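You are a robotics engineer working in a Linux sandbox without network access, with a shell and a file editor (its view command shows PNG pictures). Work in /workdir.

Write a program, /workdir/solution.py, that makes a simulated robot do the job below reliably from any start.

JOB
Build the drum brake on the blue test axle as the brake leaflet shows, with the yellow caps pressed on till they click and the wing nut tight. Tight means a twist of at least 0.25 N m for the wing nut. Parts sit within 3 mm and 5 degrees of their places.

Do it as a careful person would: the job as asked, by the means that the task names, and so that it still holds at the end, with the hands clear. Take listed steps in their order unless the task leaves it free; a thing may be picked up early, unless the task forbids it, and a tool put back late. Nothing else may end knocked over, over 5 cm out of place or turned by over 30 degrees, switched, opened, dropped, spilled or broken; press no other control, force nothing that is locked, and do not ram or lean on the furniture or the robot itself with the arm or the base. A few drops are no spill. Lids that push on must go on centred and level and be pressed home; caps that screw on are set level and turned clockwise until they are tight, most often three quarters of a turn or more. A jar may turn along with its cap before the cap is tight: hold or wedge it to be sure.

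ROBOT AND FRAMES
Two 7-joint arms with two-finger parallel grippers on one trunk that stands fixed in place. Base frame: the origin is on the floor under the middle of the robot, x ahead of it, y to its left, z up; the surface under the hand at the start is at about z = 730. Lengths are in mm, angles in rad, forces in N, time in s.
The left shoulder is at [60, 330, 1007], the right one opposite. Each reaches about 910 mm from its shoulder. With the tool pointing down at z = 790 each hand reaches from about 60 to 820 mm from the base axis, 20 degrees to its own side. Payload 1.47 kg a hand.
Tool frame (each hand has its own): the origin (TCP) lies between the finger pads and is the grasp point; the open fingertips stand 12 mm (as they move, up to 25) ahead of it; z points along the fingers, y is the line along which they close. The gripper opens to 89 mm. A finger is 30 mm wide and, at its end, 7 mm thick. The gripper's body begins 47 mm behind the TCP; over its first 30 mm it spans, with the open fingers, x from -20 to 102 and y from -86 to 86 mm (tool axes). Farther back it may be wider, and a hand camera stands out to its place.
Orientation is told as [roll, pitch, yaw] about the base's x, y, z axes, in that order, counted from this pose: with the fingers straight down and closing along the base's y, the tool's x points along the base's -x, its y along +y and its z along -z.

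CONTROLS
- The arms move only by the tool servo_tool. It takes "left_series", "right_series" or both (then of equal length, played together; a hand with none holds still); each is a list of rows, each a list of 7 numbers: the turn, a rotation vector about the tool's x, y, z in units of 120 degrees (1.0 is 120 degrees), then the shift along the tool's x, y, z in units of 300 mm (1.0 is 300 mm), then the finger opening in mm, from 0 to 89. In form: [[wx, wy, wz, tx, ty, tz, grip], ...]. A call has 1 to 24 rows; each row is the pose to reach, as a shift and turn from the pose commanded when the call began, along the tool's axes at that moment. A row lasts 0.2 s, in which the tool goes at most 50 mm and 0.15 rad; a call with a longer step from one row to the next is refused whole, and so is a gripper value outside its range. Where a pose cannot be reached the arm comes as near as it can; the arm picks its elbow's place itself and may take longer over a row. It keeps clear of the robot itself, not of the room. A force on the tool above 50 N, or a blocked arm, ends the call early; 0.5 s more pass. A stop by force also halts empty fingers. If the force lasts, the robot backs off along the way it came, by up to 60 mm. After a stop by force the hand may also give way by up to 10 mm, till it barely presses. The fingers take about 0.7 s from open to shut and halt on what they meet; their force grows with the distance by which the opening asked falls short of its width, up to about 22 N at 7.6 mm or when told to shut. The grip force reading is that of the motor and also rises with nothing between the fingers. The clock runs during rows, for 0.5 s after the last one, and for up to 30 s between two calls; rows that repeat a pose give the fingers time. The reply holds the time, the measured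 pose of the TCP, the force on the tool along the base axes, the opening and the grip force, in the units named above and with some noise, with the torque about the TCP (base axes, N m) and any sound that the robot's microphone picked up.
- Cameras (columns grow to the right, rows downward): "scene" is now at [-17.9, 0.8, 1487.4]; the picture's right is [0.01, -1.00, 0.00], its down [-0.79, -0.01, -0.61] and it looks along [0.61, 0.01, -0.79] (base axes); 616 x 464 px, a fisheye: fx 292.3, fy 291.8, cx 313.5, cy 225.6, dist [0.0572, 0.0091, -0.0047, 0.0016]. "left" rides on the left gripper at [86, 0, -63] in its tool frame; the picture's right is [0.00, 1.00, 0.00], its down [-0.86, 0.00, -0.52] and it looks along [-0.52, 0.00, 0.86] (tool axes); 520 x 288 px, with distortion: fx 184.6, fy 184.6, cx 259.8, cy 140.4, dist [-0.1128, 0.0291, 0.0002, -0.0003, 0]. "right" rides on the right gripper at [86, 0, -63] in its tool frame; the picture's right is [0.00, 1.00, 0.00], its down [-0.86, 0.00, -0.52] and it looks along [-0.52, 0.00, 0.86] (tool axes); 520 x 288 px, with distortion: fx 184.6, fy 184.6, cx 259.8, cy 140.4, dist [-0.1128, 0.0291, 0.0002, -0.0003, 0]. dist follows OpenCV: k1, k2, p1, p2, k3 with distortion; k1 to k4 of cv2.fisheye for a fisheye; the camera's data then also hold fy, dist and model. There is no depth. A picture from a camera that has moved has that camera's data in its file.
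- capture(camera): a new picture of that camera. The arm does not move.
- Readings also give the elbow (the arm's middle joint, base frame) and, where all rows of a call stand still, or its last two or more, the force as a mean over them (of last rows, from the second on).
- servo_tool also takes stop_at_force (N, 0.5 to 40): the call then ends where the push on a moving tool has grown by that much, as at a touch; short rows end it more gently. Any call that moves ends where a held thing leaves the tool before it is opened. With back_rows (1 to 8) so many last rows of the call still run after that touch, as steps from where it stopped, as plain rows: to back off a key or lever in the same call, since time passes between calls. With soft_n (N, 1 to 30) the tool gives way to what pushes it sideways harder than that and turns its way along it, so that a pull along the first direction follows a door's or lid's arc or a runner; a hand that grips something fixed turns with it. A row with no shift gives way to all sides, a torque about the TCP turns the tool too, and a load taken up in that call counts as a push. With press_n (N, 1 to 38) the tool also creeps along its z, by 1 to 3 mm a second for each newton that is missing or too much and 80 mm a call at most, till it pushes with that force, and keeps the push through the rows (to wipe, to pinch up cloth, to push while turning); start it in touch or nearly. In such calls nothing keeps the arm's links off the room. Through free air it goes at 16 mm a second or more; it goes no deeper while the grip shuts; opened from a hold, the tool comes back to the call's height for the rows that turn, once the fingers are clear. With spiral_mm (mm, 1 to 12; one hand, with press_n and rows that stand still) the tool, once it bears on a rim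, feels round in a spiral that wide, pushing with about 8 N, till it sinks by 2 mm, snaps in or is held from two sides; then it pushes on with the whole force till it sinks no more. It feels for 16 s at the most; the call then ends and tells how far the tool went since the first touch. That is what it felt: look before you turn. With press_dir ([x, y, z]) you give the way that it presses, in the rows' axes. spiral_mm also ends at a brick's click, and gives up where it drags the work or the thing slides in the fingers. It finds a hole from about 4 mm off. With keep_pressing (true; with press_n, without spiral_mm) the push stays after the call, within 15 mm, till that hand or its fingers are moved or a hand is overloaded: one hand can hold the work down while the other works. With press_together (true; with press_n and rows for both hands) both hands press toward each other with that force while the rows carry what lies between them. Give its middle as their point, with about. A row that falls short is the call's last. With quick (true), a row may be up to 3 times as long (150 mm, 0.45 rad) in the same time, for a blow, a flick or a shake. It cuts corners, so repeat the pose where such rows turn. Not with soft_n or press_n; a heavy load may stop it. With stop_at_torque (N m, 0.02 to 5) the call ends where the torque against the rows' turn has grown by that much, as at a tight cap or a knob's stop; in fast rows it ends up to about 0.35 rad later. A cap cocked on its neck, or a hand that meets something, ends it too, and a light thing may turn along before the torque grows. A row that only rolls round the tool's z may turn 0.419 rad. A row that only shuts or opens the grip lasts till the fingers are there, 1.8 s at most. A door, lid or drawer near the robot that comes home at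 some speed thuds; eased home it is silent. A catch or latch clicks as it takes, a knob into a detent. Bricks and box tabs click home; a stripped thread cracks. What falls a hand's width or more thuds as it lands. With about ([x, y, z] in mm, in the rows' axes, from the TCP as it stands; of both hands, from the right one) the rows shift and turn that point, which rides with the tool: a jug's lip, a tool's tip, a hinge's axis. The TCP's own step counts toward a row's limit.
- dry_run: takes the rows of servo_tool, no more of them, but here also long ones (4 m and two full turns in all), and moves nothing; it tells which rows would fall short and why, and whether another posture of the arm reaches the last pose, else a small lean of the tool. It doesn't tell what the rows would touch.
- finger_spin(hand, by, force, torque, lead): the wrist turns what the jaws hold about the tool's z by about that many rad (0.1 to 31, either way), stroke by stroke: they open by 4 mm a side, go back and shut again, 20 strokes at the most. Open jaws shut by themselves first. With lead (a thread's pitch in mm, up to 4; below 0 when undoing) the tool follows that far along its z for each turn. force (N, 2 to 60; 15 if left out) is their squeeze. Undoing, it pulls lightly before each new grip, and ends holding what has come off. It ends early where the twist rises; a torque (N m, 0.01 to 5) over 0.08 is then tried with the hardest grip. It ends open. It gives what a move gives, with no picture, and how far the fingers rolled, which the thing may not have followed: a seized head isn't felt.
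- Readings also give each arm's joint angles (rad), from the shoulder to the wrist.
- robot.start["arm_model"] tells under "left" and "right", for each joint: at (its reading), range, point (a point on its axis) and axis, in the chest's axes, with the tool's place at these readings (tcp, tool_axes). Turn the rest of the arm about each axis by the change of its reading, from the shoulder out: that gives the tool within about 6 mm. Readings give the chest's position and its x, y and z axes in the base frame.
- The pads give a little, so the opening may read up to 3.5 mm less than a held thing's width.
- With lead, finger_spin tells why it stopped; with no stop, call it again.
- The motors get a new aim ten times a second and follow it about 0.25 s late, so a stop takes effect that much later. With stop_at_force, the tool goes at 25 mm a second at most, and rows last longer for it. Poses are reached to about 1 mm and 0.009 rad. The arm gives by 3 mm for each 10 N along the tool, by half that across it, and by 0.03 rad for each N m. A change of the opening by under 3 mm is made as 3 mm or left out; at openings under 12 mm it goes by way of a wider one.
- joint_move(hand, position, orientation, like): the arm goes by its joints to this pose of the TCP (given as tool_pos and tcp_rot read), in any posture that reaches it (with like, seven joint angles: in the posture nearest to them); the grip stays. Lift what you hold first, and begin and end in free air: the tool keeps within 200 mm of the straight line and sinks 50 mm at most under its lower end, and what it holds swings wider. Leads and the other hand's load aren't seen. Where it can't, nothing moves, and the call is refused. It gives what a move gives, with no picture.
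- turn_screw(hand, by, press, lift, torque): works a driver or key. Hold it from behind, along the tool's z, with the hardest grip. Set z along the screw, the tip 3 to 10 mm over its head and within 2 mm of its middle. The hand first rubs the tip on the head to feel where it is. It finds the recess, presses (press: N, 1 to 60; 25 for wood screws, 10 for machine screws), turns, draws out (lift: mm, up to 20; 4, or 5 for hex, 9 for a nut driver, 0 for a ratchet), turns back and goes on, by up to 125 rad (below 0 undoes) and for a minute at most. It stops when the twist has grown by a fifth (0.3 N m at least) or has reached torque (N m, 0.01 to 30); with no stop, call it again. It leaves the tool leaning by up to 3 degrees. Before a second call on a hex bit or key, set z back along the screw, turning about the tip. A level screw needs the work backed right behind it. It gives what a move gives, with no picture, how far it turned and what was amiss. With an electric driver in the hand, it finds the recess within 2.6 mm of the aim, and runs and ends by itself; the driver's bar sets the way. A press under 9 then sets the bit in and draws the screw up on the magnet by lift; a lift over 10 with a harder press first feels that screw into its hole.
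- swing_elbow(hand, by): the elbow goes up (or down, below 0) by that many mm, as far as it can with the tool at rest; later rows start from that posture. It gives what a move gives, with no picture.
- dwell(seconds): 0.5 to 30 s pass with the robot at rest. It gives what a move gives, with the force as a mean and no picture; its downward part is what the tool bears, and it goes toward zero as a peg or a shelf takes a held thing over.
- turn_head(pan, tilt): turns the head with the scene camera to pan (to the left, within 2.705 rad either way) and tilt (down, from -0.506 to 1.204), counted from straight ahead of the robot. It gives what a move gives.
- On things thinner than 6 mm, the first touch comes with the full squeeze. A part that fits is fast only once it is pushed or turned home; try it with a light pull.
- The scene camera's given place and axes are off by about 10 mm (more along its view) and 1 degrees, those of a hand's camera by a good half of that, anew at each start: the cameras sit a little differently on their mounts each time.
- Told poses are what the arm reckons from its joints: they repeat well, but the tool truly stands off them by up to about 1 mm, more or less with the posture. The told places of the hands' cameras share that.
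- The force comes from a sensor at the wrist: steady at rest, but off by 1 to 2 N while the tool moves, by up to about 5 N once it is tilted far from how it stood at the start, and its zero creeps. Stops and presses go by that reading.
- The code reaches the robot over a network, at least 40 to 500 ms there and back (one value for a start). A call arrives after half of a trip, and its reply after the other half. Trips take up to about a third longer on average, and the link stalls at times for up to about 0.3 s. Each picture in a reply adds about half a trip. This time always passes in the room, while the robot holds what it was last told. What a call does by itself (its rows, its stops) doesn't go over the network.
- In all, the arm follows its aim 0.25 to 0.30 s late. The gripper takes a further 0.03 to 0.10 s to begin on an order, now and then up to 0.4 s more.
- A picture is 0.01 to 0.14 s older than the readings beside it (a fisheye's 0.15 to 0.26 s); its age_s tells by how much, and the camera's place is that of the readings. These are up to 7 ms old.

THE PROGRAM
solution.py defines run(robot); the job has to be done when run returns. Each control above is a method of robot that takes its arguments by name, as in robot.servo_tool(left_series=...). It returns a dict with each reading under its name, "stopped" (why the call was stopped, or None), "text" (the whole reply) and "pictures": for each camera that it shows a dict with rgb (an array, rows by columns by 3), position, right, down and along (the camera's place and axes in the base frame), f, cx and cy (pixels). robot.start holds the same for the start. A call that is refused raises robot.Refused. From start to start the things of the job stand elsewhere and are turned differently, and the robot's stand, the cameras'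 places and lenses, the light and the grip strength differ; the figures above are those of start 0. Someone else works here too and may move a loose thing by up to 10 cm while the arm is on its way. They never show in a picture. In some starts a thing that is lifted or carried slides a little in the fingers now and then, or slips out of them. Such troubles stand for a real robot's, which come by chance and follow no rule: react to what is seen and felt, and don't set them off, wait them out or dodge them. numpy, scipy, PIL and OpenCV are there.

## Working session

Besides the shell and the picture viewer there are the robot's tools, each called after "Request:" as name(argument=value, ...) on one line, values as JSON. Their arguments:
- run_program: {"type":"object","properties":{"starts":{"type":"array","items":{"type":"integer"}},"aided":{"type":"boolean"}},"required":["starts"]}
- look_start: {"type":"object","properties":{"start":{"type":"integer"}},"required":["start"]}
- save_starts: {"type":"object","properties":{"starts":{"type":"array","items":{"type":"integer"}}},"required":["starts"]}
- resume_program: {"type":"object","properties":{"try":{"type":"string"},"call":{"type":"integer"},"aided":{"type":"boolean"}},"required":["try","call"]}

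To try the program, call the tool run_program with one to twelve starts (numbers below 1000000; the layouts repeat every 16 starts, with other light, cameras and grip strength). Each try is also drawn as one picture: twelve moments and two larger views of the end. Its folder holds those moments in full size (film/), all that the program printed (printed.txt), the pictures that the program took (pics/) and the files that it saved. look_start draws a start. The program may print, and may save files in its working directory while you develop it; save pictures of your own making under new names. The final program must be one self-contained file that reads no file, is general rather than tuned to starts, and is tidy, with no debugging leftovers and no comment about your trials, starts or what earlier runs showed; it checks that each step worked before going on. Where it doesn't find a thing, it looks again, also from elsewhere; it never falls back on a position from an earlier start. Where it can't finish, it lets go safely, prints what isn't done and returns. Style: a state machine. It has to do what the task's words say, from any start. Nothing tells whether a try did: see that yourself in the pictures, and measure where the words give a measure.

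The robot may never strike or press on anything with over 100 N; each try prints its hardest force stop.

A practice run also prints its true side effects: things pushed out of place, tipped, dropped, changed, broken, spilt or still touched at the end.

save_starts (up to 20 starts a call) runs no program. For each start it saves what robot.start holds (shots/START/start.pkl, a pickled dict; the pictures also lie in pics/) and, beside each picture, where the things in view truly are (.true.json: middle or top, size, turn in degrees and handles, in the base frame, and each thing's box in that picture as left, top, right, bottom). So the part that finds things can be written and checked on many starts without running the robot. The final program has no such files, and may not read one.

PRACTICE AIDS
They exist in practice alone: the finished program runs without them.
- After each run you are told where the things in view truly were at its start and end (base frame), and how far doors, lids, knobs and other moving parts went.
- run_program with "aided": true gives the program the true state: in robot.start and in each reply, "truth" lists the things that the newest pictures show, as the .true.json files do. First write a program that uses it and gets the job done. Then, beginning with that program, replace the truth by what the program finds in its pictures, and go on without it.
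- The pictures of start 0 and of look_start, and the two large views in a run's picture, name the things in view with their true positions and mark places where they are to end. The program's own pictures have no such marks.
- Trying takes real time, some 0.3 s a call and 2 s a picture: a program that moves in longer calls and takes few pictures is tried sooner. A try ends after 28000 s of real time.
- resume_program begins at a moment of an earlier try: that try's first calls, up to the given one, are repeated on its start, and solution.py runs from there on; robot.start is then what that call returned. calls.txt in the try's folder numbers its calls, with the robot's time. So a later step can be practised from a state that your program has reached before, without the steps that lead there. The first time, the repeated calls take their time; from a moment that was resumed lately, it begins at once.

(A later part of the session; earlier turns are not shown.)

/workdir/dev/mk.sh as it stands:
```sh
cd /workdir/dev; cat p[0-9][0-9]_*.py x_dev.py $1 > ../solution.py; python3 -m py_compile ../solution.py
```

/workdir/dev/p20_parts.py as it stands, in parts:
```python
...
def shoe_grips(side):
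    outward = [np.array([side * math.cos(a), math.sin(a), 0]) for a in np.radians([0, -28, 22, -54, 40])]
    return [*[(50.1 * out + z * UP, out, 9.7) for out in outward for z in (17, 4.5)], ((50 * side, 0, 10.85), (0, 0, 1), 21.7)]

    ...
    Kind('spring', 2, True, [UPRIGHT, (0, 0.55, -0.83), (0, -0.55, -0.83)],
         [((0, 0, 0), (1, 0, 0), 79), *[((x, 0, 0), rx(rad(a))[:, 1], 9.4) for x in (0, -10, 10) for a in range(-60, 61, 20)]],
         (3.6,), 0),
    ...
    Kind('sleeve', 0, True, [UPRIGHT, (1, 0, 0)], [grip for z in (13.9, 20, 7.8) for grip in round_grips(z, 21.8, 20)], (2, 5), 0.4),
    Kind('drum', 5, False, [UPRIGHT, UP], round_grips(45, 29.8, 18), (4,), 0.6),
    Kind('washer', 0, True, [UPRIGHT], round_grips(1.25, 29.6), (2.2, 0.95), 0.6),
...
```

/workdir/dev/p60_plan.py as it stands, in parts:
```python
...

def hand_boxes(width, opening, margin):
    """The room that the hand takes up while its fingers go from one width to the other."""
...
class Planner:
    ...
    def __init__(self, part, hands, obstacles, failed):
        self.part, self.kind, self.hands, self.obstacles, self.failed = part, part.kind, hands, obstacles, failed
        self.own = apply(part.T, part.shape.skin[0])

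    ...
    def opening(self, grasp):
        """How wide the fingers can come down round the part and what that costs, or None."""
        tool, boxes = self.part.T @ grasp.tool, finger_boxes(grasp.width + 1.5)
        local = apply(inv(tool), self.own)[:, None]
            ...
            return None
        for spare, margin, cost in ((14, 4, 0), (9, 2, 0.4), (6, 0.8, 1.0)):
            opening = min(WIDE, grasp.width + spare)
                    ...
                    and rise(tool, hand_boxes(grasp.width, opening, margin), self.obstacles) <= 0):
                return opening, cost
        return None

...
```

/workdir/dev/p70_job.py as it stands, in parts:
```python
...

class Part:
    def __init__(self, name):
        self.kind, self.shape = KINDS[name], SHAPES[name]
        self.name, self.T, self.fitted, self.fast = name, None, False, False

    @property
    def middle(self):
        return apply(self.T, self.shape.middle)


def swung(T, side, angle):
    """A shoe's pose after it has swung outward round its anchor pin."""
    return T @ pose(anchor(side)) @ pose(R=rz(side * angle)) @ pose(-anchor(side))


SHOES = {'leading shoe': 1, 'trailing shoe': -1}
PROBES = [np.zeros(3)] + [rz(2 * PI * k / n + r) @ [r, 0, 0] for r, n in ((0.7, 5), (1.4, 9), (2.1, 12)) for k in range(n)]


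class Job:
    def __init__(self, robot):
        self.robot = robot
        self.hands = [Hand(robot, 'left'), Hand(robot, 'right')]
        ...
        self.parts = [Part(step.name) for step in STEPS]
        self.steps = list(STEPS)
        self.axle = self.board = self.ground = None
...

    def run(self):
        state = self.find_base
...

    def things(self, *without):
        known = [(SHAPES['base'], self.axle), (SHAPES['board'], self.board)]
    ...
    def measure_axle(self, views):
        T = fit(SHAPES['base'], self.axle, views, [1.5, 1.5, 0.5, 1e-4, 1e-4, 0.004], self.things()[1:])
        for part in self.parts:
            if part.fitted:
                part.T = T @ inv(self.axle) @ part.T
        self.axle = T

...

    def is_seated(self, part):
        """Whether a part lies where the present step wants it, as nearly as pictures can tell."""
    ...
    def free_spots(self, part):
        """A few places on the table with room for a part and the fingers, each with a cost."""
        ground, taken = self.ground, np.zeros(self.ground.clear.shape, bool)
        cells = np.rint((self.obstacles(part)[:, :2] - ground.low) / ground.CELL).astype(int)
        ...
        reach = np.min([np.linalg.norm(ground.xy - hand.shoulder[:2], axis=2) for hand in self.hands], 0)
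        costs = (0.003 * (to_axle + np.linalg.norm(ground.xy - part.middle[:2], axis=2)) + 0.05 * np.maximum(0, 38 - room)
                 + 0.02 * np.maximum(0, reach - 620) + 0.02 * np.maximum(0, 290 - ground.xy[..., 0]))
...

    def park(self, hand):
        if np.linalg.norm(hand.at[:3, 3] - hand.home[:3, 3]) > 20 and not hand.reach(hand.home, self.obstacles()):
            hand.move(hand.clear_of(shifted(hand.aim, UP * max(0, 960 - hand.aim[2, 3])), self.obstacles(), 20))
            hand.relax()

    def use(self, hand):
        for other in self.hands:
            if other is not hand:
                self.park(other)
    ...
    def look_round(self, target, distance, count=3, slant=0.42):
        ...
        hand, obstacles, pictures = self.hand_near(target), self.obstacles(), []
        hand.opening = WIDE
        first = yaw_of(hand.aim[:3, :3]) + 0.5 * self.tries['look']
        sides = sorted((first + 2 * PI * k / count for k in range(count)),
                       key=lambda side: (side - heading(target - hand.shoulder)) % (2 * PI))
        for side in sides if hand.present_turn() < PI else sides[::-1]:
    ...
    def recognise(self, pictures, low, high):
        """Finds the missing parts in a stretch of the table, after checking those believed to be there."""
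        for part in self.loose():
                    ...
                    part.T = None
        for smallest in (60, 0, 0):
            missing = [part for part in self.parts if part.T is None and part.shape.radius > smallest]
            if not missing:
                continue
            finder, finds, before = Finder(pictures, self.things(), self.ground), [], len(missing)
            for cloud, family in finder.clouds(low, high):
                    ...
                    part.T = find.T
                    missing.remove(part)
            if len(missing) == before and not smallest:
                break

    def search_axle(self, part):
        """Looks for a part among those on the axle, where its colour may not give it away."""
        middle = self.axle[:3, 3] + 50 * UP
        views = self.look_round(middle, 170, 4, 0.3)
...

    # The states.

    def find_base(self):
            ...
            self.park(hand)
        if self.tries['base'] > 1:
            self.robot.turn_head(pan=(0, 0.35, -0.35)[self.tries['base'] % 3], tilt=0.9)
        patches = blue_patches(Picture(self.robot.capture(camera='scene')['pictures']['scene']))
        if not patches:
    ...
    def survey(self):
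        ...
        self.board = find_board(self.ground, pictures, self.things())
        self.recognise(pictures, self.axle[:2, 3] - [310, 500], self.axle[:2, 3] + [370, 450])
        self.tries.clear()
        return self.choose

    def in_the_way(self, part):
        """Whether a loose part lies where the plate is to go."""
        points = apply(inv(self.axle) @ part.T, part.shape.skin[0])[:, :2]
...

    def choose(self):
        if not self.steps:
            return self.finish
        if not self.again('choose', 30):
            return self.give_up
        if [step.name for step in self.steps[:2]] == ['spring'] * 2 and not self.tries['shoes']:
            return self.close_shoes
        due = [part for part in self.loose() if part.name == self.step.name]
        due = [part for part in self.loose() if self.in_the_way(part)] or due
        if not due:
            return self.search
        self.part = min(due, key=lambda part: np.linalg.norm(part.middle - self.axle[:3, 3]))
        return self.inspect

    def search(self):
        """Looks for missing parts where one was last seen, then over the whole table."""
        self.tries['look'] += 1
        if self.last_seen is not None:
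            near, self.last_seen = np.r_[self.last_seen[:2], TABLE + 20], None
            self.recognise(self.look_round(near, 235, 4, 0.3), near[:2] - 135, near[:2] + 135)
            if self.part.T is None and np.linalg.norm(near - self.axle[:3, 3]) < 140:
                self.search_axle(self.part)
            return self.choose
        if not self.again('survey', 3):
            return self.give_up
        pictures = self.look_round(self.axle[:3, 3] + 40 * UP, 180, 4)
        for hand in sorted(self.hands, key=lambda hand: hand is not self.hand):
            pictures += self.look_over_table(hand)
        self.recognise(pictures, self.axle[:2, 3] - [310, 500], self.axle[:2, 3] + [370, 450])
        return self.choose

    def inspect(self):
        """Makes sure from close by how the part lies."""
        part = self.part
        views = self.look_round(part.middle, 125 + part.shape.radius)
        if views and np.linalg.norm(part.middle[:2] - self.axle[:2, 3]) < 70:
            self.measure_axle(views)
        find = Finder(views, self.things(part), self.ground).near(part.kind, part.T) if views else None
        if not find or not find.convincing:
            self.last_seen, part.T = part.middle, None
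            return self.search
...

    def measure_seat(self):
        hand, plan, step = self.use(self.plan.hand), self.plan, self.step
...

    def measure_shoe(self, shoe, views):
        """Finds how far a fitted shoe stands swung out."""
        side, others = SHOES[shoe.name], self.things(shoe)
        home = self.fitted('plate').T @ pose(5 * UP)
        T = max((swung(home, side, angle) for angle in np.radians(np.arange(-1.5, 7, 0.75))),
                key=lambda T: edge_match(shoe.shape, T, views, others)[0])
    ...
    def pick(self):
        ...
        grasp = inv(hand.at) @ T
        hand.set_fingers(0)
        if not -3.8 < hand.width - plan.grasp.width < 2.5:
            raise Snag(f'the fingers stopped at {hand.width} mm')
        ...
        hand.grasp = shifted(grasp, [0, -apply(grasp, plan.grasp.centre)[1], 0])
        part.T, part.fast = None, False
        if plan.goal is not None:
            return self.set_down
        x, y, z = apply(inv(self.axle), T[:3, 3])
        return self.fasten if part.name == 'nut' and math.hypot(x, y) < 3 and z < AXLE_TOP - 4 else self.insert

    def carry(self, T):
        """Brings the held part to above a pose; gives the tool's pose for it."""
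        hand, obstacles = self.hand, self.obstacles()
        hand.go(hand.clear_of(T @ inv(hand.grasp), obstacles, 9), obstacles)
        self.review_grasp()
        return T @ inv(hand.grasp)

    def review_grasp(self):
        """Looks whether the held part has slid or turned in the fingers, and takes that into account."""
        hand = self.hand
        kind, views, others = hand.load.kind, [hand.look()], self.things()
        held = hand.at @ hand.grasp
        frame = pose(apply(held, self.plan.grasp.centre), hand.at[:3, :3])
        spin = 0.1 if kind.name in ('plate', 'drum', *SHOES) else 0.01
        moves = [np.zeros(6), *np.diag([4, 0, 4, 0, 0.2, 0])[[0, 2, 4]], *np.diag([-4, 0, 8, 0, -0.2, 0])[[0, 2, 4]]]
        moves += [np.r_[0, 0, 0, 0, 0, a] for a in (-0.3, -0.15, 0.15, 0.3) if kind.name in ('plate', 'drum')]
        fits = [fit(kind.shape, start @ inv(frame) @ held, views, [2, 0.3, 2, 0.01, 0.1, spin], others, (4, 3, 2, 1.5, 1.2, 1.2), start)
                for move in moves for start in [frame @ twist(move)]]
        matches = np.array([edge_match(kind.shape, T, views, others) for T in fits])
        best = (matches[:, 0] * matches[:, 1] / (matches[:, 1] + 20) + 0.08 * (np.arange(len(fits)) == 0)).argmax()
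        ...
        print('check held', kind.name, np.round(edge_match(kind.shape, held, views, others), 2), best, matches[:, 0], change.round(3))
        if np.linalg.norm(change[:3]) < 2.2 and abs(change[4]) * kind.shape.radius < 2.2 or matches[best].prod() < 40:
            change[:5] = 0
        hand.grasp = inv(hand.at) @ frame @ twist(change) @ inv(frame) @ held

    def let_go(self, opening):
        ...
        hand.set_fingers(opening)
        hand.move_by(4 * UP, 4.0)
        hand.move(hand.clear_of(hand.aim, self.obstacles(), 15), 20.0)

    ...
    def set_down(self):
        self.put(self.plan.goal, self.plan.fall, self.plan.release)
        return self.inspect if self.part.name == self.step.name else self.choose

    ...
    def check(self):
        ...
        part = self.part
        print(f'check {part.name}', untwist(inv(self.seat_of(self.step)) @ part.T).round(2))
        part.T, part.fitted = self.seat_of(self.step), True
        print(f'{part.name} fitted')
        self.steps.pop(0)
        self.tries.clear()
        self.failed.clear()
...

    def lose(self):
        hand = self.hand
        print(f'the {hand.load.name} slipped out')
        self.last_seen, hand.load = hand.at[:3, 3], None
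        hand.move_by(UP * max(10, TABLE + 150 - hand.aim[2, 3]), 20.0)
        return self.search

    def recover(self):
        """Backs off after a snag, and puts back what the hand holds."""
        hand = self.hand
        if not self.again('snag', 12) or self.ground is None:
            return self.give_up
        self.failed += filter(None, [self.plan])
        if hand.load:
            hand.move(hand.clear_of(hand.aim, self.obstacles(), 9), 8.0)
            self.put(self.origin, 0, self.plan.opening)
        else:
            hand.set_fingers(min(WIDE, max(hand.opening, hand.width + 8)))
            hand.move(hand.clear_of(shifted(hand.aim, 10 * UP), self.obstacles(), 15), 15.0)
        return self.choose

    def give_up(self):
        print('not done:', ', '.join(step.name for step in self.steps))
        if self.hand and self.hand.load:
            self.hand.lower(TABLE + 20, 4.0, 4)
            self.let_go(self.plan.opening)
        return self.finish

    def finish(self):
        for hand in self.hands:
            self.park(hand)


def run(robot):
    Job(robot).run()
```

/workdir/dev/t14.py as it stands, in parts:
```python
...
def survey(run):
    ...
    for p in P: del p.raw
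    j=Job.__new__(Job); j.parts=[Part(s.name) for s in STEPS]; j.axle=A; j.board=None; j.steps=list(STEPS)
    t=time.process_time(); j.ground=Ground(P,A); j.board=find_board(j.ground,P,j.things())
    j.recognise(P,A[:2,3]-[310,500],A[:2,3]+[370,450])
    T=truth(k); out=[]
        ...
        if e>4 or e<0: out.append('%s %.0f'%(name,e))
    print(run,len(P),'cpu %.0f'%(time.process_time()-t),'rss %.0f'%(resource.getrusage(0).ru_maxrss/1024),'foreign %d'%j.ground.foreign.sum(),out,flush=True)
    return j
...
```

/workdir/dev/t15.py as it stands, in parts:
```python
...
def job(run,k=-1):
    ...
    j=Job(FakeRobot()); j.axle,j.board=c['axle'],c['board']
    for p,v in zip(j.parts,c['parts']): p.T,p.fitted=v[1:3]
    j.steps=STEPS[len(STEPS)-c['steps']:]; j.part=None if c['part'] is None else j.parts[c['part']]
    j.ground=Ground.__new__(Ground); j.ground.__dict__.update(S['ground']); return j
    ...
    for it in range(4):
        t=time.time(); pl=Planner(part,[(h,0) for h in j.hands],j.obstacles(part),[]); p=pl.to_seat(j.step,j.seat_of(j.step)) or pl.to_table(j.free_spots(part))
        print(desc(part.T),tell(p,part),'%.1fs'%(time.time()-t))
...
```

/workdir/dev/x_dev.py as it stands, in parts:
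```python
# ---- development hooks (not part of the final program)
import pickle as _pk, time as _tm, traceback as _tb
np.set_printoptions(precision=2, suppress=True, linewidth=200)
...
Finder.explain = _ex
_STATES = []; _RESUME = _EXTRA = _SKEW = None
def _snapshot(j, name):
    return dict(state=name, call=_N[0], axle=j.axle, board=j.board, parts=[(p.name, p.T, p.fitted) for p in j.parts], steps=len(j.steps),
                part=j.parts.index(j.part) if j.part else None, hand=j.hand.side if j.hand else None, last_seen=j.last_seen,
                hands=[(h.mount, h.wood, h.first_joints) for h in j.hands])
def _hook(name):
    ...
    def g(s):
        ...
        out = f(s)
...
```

```bash
cd /workdir/dev; python3 - <<'E'
from ed import *
sub('p20_parts.py',"for z in (17, 4.5)]","for z in (17, 1.2)]")
between('p60_plan.py','''        tool, boxes = self.part.T @ grasp.tool, finger_boxes(grasp.width + 1.5)''','''        for spare, margin, cost in''','''        tool, hold = self.part.T @ grasp.tool, hold_of(self.kind.shape, grasp)
        if hold < 1.4:
            return None
''')
sub('p60_plan.py','''        for spare, margin, cost in ((14, 4, 0), (9, 2, 0.4), (6, 0.8, 1.0)):''','''        for spare, margin, cost in ((14, 4, 0), (9, 2, 0.4), (6, 0.8, 1.0), (4, 0, 2.0)):''')
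sub('p60_plan.py','''                return opening, cost
''','''                return opening, cost + 0.3 * max(0, 4.5 - hold)
''')
sub('p60_plan.py','''def hand_boxes(''','''def hold_of(shape, grasp):
    """How far inside the rims of both pads a grasp has the part; 0 if the fingers cannot shut on it."""
    local, boxes = apply(inv(grasp.tool), shape.points), finger_boxes(grasp.width + 1.5)
    if ((local[:, None] > boxes[:, 0]) & (local[:, None] < boxes[:, 1])).all(2).any():
        return 0.0
    inside = np.minimum(fingertip(grasp.width) - local[:, 2], 15 - np.abs(local[:, 0]))
    return min(inside[np.abs(side * local[:, 1] - grasp.width / 2) < 3].max(initial=0) for side in (-1, 1))


def hand_boxes(''')
sub('p60_plan.py','apply(part.T, part.shape.skin[0])','apply(part.T, part.shape.points)')
E
timeout 300 python3 t15.py 028_start0
```

```text
[431.77 -28.05 765.69] rpy [176.84 -16.58  30.94] right cost 8.29 w 9.7 open 23.7 fall 0.0 lean 59 -> [396.58 230.25 780.28] rpy [ 67.18 -20.9  109.99] tilt 69 lean 44 5.3s
[400.08 230.96 730.  ] rpy [  0.    -0.   123.96] right cost 0.77 w 9.7 open 23.7 fall 0.3 lean 0 -> seat 2.2s
```

```bash
cd /workdir/dev; python3 - <<'E'
from ed import *
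f='p70_job.py'
between(f,'class Part:','def swung(','''class Part:
    def __init__(self, name):
        self.kind, self.shape = KINDS[name], SHAPES[name]
        self.name, self.T, self.fast = name, None, False

    @property
    def middle(self):
        return apply(self.T, self.shape.middle)


''')
between(f,'        self.steps = list(STEPS)','    def run(self)','''        self.done, self.undone = [], 0
        self.axle = self.board = self.ground = None
        self.part = self.plan = self.seat = self.origin = None
        self.tries, self.failed = Counter(), []
        self.hints, self.stuck, self.clearing, self.shaken = [], set(), False, False

''')
between(f,'    @property\n    def step(self):','    def things(','''    @property
    def step(self):
        return STEPS[len(self.done)]

    def fitted(self, name):
        return next((part for part in self.done if part.name == name), None)

    def loose(self):
        return [part for part in self.parts if part not in self.done and part.T is not None]

    def missing(self):
        return [part for part in self.parts if part.T is None]

    def from_axle(self, point):
        return float(np.linalg.norm(point[:2] - self.axle[:2, 3]))

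''')
sub(f,'''        for part in self.parts:
            if part.fitted:
                part.T = T @ inv(self.axle) @ part.T
''','''        for part in self.done:
            part.T = T @ inv(self.axle) @ part.T
''')
between(f,'    def is_seated(self, part):','        ground, taken =','''    def is_seated(self, part, step, skew_limit=rad(6)):
        """Whether a part lies where a step wants it, as nearly as pictures can tell."""
        if part.name != step.name or part.name in ('cap', 'nut') and not part.fast:
            return False
        seat = self.seat_of(step)
        if part.name == 'nut':
            seat = pose(seat[:3, 3], rz(heading(part.T[:, 0])))
        height = np.clip((apply(seat, part.shape.middle) - part.middle)[2], -1.5, 1.5)
        skew = min(np.linalg.norm(turn_vector((seat[:3, :3] @ twin).T @ part.T[:3, :3])) for twin in part.kind.twins)
        limit = 5.2 if part.name in SHOES else 4.5 if part.fast else 3.2
        return part.kind.apart(shifted(part.T, height * UP), seat) < limit and (part.name != 'cam' or skew < skew_limit)

    def under_plate(self, points):
        """Which points lie within the outline of the fitted plate, with a little to spare."""
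        xy = apply(inv(self.axle), points)[:, :2]
        return (np.linalg.norm(xy, axis=1) < 72) | (np.linalg.norm(xy - TORQUE_PIN[:2], axis=1) < 16)

    def in_the_way(self, part):
        """Whether a loose part lies on the brake, or where the plate is to go, without being due there."""
        points = apply(part.T, part.shape.points)
        if self.done:
            points = points[points[:, 2] > TABLE + 34]
        return self.under_plate(points).any() and (self.clearing or part.name != self.step.name) or part in self.crowding

    def free_spots(self, part, near):
        """A few places on the table with room for a part and the fingers, each with a cost."""
''')
sub(f,'np.linalg.norm(ground.xy - part.middle[:2], axis=2)','np.linalg.norm(ground.xy - near[:2], axis=2)')
sub(f,'self.hints, self.stuck, self.clearing, self.shaken = [], set(), False, False','self.hints, self.stuck, self.crowding = [], set(), set()\n        self.clearing = self.shaken = False')
between(f,'    def park(self, hand):','    def use(self, hand):','''    def park(self, hand):
        away = np.linalg.norm(hand.at[:3, 3] - hand.home[:3, 3]) > 20 and not hand.reach(hand.home, self.obstacles())
        if away:
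            hand.move(hand.clear_of(shifted(hand.aim, UP * max(0, 1000 - hand.aim[2, 3])), self.obstacles(), 20))
        if away or abs(hand.joints[2]) > 0.8:
            hand.relax()

''')
sub(f,'''        hand.opening = WIDE
        first = yaw_of''','''        hand.opening = WIDE
        if hand.twisted:
            self.park(hand)
        first = yaw_of''')
sub(f,'''        for smallest in (60, 0, 0):
            missing = [part for part in self.parts if part.T is None and part.shape.radius > smallest]
            if not missing:
                continue
''','''        doubts = []
        for smallest in (60, 0, 0):
            missing = [part for part in self.missing() if part.shape.radius > smallest]
            if not missing:
                continue
''')
sub(f,'''                    missing.remove(part)
            if len(missing) == before and not smallest:
                break
''','''                    missing.remove(part)
            doubts = [apply(find.T, find.kind.shape.middle) for find in sorted(finds, key=lambda find: -find.match)
                      if find.match > 0.25 and not any(part.T is find.T for part in self.parts)]
            if len(missing) == before and not smallest:
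                break
        return doubts[:5]
''')
sub(f,'''        """Finds the missing parts in a stretch of the table, after checking those believed to be there."""''',
'''        """Checks the parts in a stretch of the table and finds missing ones; gives the places that want a closer look."""''')
sub(f,'''        if self.tries['base'] > 1:
            self.robot.turn_head(pan=(0, 0.35, -0.35)[self.tries['base'] % 3], tilt=0.9)
''','''        self.robot.turn_head(pan=(-0.35, 0, 0.35)[self.tries['base'] % 3], tilt=0.9)
''')
sub(f,'''        self.recognise(pictures, self.axle[:2, 3] - [310, 500], self.axle[:2, 3] + [370, 450])
        self.tries.clear()''','''        self.hints = self.recognise(pictures, self.axle[:2, 3] - [310, 500], self.axle[:2, 3] + [370, 450])
        self.tries.clear()''')
between(f,'    def in_the_way(self, part):\n        """Whether a loose part lies where','    def measure_seat(self):','''    def choose(self):
        """Picks what to do next: clear the way, look for what is missing, or fit the part that is due."""
        if len(self.done) == len(STEPS):
            return self.finish
        if not self.again('choose', 40):
            return self.give_up
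        strays = [part for part in self.loose() if self.in_the_way(part)]
        self.clearing &= bool(strays)
        if self.hints and self.missing() and not self.clearing:
            return self.search
        if self.shaken and not self.clearing:
            return self.audit
        if strays:
            self.part = max(set(strays) - self.stuck, key=lambda part: part.middle[2], default=None)
            return self.inspect if self.part else self.take_back
        if self.step.name == 'spring' and not self.fitted('spring') and not self.tries['shoes']:
            return self.close_shoes
        self.part = min((part for part in self.loose() if part.name == self.step.name),
                        key=lambda part: self.from_axle(part.middle), default=None)
        return self.inspect if self.part else self.search

    def search(self):
        """Looks for missing parts at the likely places, then over the whole table, then under the drum."""
        self.tries['look'] += 1
        if self.hints:
            near = np.r_[self.hints[0][:2], TABLE + 20]
            self.hints = [hint for hint in self.hints if np.linalg.norm(hint[:2] - near[:2]) > 60]
            self.recognise(self.look_round(near, 225, 4, 0.3), near[:2] - 135, near[:2] + 135)
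            if self.missing() and self.from_axle(near) < 140:
                self.search_axle()
            return self.choose
        if not self.again('survey', 3):
            return self.give_up
        if self.tries['survey'] == 2 and self.fitted('drum') and self.undo_to('drum'):
            self.clearing, self.hints = True, [self.axle[:3, 3]]
            return self.choose
        pictures = self.look_round(self.axle[:3, 3] + 40 * UP, 180, 4)
        for hand in sorted(self.hands, key=lambda hand: hand is not self.hand):
            pictures += self.look_over_table(hand)
        self.board = find_board(self.ground, pictures, self.things()[:1])
        self.hints = self.recognise(pictures, self.axle[:2, 3] - [310, 500], self.axle[:2, 3] + [370, 450])
        self.hints.append(self.axle[:3, 3])
        return self.choose

    def undo_to(self, name):
        """Strikes the last part of this name and all later ones off the list; tells whether they can come off."""
        first = max(number for number, part in enumerate(self.done) if part.name == name)
        self.undone += 1
        if self.undone > 12 or any(part.fast for part in self.done[first:]):
            return False
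        print('taking back:', ', '.join(part.name for part in self.done[first:]))
        del self.done[first:]
        self.tries.clear()
        return True

    def take_back(self):
        """Makes room round a part that the fingers cannot get at, by taking off the one fitted last."""
        if not self.done or not self.undo_to(self.done[-1].name):
            return self.give_up
        self.clearing = True
        return self.choose

    def audit(self):
        """After a knock, makes sure that the parts inside the open brake still sit as they should."""
        self.shaken = False
        if len(self.done) < 2 or self.fitted('cap'):
            return self.choose
        views = self.look_round(self.axle[:3, 3] + 50 * UP, 150, 4)
        self.measure_axle(views)
        for step, part in list(zip(STEPS, self.done))[1:]:
            kept = part.T
            if part.name in SHOES:
                self.measure_shoe(part, views, 45)
            else:
                match, length = edge_match(part.shape, kept, views, self.things(part))
                find = Finder(views, self.things(part), self.ground).near(part.kind, kept)
                print('check audit', part.name, match, length, find.match)
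                if match > 0.45 or length < 60:
                    continue
                part.T = find.T
            if not self.is_seated(part, step, rad(14)):
                if part.name == 'spring' and self.done[-1] is not part:
                    self.undo_to('spring')
                return self.choose if part not in self.done or self.undo_to(part.name) else self.give_up
        return self.choose

    def inspect(self):
        """Makes sure from close by how the part lies."""
        part = self.part
        views = self.look_round(part.middle, 125 + part.shape.radius)
        if views and self.from_axle(part.middle) < 70:
            self.measure_axle(views)
        find = Finder(views, self.things(part), self.ground).near(part.kind, part.T) if views else None
        if not find or not find.convincing:
            self.hints.insert(0, part.middle)
            part.T = None
            return self.search
        part.T = find.T
        return self.check if self.is_seated(part, self.step) and not self.clearing else self.decide

    def decide(self):
        part, hands = self.part, [(hand, 0.25 * (hand is not self.hand)) for hand in self.hands]
        planner = Planner(part, hands, self.obstacles(part), self.failed)
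        self.plan = None
        if part.name == self.step.name and not self.in_the_way(part):
            self.plan = planner.to_seat(self.step, self.seat_of(self.step))
            if self.plan:
                return self.measure_seat
        self.plan = planner.to_table(self.free_spots(part, part.middle))
        return self.pick if self.plan else self.make_room

    def make_room(self):
        """For a part that cannot be gripped: looks again, then has what stands near it taken away."""
        part = self.part
        self.tries['look'] += 1
        for hand in self.hands:
            hand.refused.clear()
        if self.again((part, 'no grasp'), 1):
            return self.inspect
        points = apply(part.T, part.shape.points[::5])
        gaps = {other: np.linalg.norm(points[:, None] - apply(other.T, other.shape.points[::5]), axis=2).min()
                for other in set(self.loose()) - self.stuck - {part}}
        self.crowding.discard(part)
        if gaps and min(gaps.values()) < 45 and self.again('crowding', 4):
            self.crowding.add(min(gaps, key=gaps.get))
        elif self.under_plate(points).any():
            self.stuck.add(part)
            self.crowding.add(part)
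        elif not self.again('hopeless', 2):
            return self.give_up
        return self.choose

''')
sub(f,'''    def measure_shoe(self, shoe, views):
        """Finds how far a fitted shoe stands swung out."""''','''    def measure_shoe(self, shoe, views, most=7):
        """Finds how far a fitted shoe stands swung out, up to so many degrees."""''')
sub(f,'np.arange(-1.5, 7, 0.75)','np.arange(-1.5, most, 0.75)')
sub(f,'''        hand.set_fingers(0)
        if not -3.8''','''        hand.grip(plan.grasp.width)
        if not -3.8''')
sub(f,'''        part.T, part.fast = None, False
        if plan.goal is not None:
            return self.set_down
        x, y, z = apply(inv(self.axle), T[:3, 3])
        return self.fasten if part.name == 'nut' and math.hypot(x, y) < 3 and z < AXLE_TOP - 4 else self.insert
''','''        part.T, part.fast = None, False
        self.stuck.clear()
        self.crowding.discard(part)
        if part.name == 'nut' and self.from_axle(T[:3, 3]) < 3 and T[2, 3] < TABLE + AXLE_TOP - 4 and plan.goal is None:
            return self.fasten
        return self.extract

    def extract(self):
        """Gently lifts a part off the brake, or draws it out from under the plate."""
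        hand, part = self.hand, self.hand.load
        points = apply(self.origin, part.shape.points)
        if self.under_plate(points).any():
            out = unit((points.mean(0) - self.axle[:3, 3]) * [1, 1, 0])
            low = points[points[:, 2] < TABLE + 29] if self.done else points[:0]
            way = next(way for way in range(0, 400, 4) if not self.under_plate(low + way * out).any())
            if way:
                hand.move_by(2 * UP)
                hand.move_by(way * out + 2 * UP, 4.0, stop_at_force=12)
            if hand.move(hand.clear_of(hand.aim, self.obstacles(), 3), 4.0, stop_at_force=14):
                raise Snag('the part is caught')
            self.shaken |= points[:, 2].max() > TABLE + 34
        return self.insert if self.plan.goal is None else self.set_down
''')
between(f,"        moves = [np.zeros(6)","        matches =",'''        down = -hand.at[2, :3] * [1, 0, 1]
        moves = [np.r_[slide * down, 0, pitch, 0] for slide, pitch in ((0, 0), (4, 0), (8, 0), (0, 0.2), (0, -0.2))]
        moves += [np.r_[0, 0, 0, 0, 0, a] for a in (-0.3, -0.15, 0.15, 0.3) if kind.name in ('plate', 'drum')]
        spread = np.r_[0.3 + 2 * np.abs(down), 0.01, 0.1, spin]
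        fits = [fit(kind.shape, start @ inv(frame) @ held, views, spread, others, (4, 3, 2, 1.5, 1.2, 1.2), start)
                for move in moves for start in [frame @ twist(move)]]
''')
sub(f,'''        if np.linalg.norm(change[:3]) < 2.2 and abs(change[4]) * kind.shape.radius < 2.2 or matches[best].prod() < 40:
            change[:5] = 0
''','''        change[:3] = down * (change[:3] @ down)
        if np.linalg.norm(change[:3]) < 2.2 and abs(change[4]) * kind.shape.radius < 2.2 or matches[best].prod() < 40:
            change[:5] = 0
''')
sub(f,'''        hand.move_by(4 * UP, 4.0)
        hand.move(hand.clear_of''','''        hand.move_by(-hand.aim[:3, 2] * (40 if lean(hand.aim) > 0.5 else 4), 4.0)
        hand.move(hand.clear_of''')
sub(f,'''        return self.inspect if self.part.name == self.step.name else self.choose''','''        return self.inspect if self.part.name == self.step.name and not self.clearing else self.choose''')
sub(f,'''                hand.set_fingers(0)
                if not 18''','''                hand.grip(23)
                if not 18''')
between(f,'''        print(f'check {part.name}', untwist''','''        self.tries.clear()
        self.failed.clear()''','''        print(f'check {part.name}', untwist(inv(self.seat_of(self.step)) @ part.T).round(2))
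        part.T = self.seat_of(self.step)
        self.done.append(part)
        print(f'{part.name} fitted')
''')
between(f,'    def lose(self):','    def finish(self):','''    def lose(self):
        hand = self.hand
        print(f'the {hand.load.name} slipped out')
        self.hints.insert(0, hand.at[:3, 3])
        self.shaken |= self.from_axle(hand.at[:3, 3]) < 160
        hand.load = None
        hand.move_by(UP * max(10, TABLE + 150 - hand.aim[2, 3]), 20.0)
        return self.search

    def recover(self):
        """Backs off after a snag, and puts down what the hand holds."""
        hand = self.hand
        if not self.again('snag', 12) or self.ground is None:
            return self.give_up
        self.failed += filter(None, [self.plan])
        self.shaken |= self.from_axle(hand.at[:3, 3]) < 100 and hand.at[2, 3] < TABLE + 130
        if hand.load:
            hand.move(hand.clear_of(hand.aim, self.obstacles(), 9), 8.0)
            self.put(self.resting_place(), 0, self.plan.opening)
        else:
            hand.set_fingers(min(WIDE, max(hand.opening, hand.width + 8)))
            hand.move(hand.clear_of(shifted(hand.aim, 10 * UP), self.obstacles(), 15), 15.0)
        self.park(hand)
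        return self.choose

    def resting_place(self):
        """Where to put the held part down, lying the way it lay before."""
        hand, part = self.hand, self.hand.load
        boxes, obstacles = grown(hand.boxes(), 4), self.obstacles()
        for _, spot in self.free_spots(part, hand.at[:3, 3]):
            for yaw in (0, 0.8, -0.8, 1.6, -1.6, PI):
                R = rz(yaw) @ self.origin[:3, :3]
                goal = pose(spot + part.kind.depth(R) * UP - R @ part.shape.middle, R)
                tool = goal @ inv(hand.grasp)
                if hand.slack(tool) > 10 and rise(tool, boxes, obstacles, TABLE - 99) <= 0:
                    return goal
        return self.origin

    def give_up(self):
        print('not done:', ', '.join(step.name for step in STEPS[len(self.done):]))
        if self.hand and self.hand.load:
            self.hand.lower(TABLE + 20, 4.0, 4)
            self.let_go(self.plan.opening)
        return self.finish

''')
between(f,'    def search_axle(self, part):','    # The states.','''    def search_axle(self):
        """Looks for missing parts among those on the axle, where their colour may not give them away."""
        middle = self.axle[:3, 3] + 50 * UP
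        views = self.look_round(middle, 170, 4, 0.3)
        self.measure_axle(views)
        for part in self.missing():
            find = Finder(views, self.things(), self.ground).search(part.kind, middle - [80, 80, 50], middle + 80, part.kind.rests)
            print('check axle search', part.name, find and (find.score, find.match, find.T[:3, 3]))
            if find and find.convincing:
                part.T = find.T

''')
sub('p20_parts.py',"for x in (0, -10, 10) for a in range(-60, 61, 20)]","for x in (0, -14, 14) for a in range(-60, 61, 20)]")
sub('p20_parts.py',"round_grips(45, 29.8, 18), (4,), 0.6)","round_grips(45, 29.8, 18), (5, 3.5), 0.6)")
# dev hooks
g='x_dev.py'
sub(g,"parts=[(p.name, p.T, p.fitted) for p in j.parts], steps=len(j.steps),","parts=[(p.name, p.T, p in j.done, p.fast) for p in j.parts], steps=13 - len(j.done), done=[j.parts.index(p) for p in j.done], more=(list(j.hints), j.clearing, j.shaken),")
sub(g,"last_seen=j.last_seen,","")
sub(g,"(h.mount, h.wood, h.first_joints)","(h.mount, h.wood)")
sub(g,"close_shoes pick set_down","close_shoes audit take_back make_room extract pick set_down")
sub(g,"j.axle, j.board, j.last_seen = c['axle'], c['board'], c['last_seen']","j.axle, j.board = c['axle'], c['board']; j.hints, j.clearing, j.shaken = c.get('more', ([], False, False))")
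sub(g,"for p, (_, T, f) in zip(j.parts, c['parts']): p.T, p.fitted = T, f","for p, v in zip(j.parts, c['parts']): p.T, p.fast = v[1], len(v) > 3 and v[3]")
sub(g,"j.steps = STEPS[len(STEPS) - c['steps']:];","j.done = [j.parts[k] for k in c.get('done', [k for k, v in enumerate(c['parts']) if v[2]])];")
sub(g,"            if len(v) > 2: h.first_joints = v[2]\n","")
sub(g,"_print('left', len(j.steps),","_print('left', 13 - len(j.done), 'rss', _rs.getrusage(0).ru_maxrss // 1024,")
sub(g,"import pickle as _pk,","import resource as _rs, fcntl as _fc, os as _os, pickle as _pk,")
sub(g,"_STATES = [];","""_rec = Job.recognise
def _rc(s, pictures, *a):
    if len(pictures) < 12: return _rec(s, pictures, *a)
    while True:
        for k in range(2):
            with open('/tmp/survey%d.lock' % k, 'w') as f:
                try: _fc.flock(f, _fc.LOCK_EX | _fc.LOCK_NB)
                except OSError: continue
                out = _rec(s, pictures, *a)
                for p in pictures: p.__dict__.pop('tones', 0), p.__dict__.pop('contrasts', 0)
                __import__('ctypes').CDLL(None).malloc_trim(0)
                return out
        __import__('select').select([], [], [], 2)
Job.recognise = _rc
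_STATES = [];""")
sub(g,"s.part.name if s.part and name != 'choose' else '')","s.part.name if s.part and name != 'choose' else '', s.hand.joints[:3] if s.hand and name in ('pick', 'recover') else '')\n        if name in ('choose', 'give_up'): _pk.dump(dict(states=_STATES, pics=_PICS, ground=s.ground and s.ground.__dict__), open('states.pkl', 'wb'))")
sub('t15.py',"    for p,v in zip(j.parts,c['parts']): p.T,p.fitted=v[1:3]\n    j.steps=STEPS[len(STEPS)-c['steps']:];","    for p,v in zip(j.parts,c['parts']): p.T=v[1]\n    j.done=[j.parts[k] for k in c.get('done', [k for k, v in enumerate(c['parts']) if v[2]])];")
sub('t15.py',"j.free_spots(part)","j.free_spots(part,part.middle)")
sub('t14.py',"j.steps=list(STEPS)","j.done=[]")
sub('t14.py',"    j.recognise(P,","    hints=j.recognise(P,")
sub('t14.py',"out,flush=True)","out,np.array(hints).round().tolist(),flush=True)")
E
grep -n "self.steps\|\.fitted\b[^(]\|last_seen" p*.py; sh mk.sh; python3 -m pyflakes ../solution.py 2>&1 | head; (timeout 550 python3 t14.py 028_start34 028_start36 028_start0 020_start135 > /tmp/o1 &  timeout 550 python3 t14.py 020_start130 020_start131 020_start133 020_start134 > /tmp/o2; wait; cat /tmp/o1 /tmp/o2)
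```

```text
python3.13: No module named pyflakes
028_start34 32 cpu 113 rss 593 foreign 7414 ['cam MISSING'] [[508.0, -396.0, 732.0], [690.0, -294.0, 745.0]]
028_start36 32 cpu 61 rss 593 foreign 6917 [] [[912.0, -146.0, 753.0]]
028_start0 32 cpu 44 rss 593 foreign 8374 [] []
020_start135 30 cpu 67 rss 593 foreign 11095 ['cap 147', 'sleeve 5', 'nut MISSING'] [[816.0, -287.0, 744.0], [785.0, 266.0, 744.0], [781.0, -164.0, 748.0]]
020_start130 30 cpu 72 rss 659 foreign 11138 ['cam MISSING'] [[651.0, 139.0, 761.0]]
020_start131 30 cpu 72 rss 659 foreign 9388 [] []
020_start133 30 cpu 82 rss 659 foreign 9374 [] [[475.0, 361.0, 726.0], [598.0, 364.0, 750.0]]
020_start134 30 cpu 50 rss 796 foreign 11527 [] []
```

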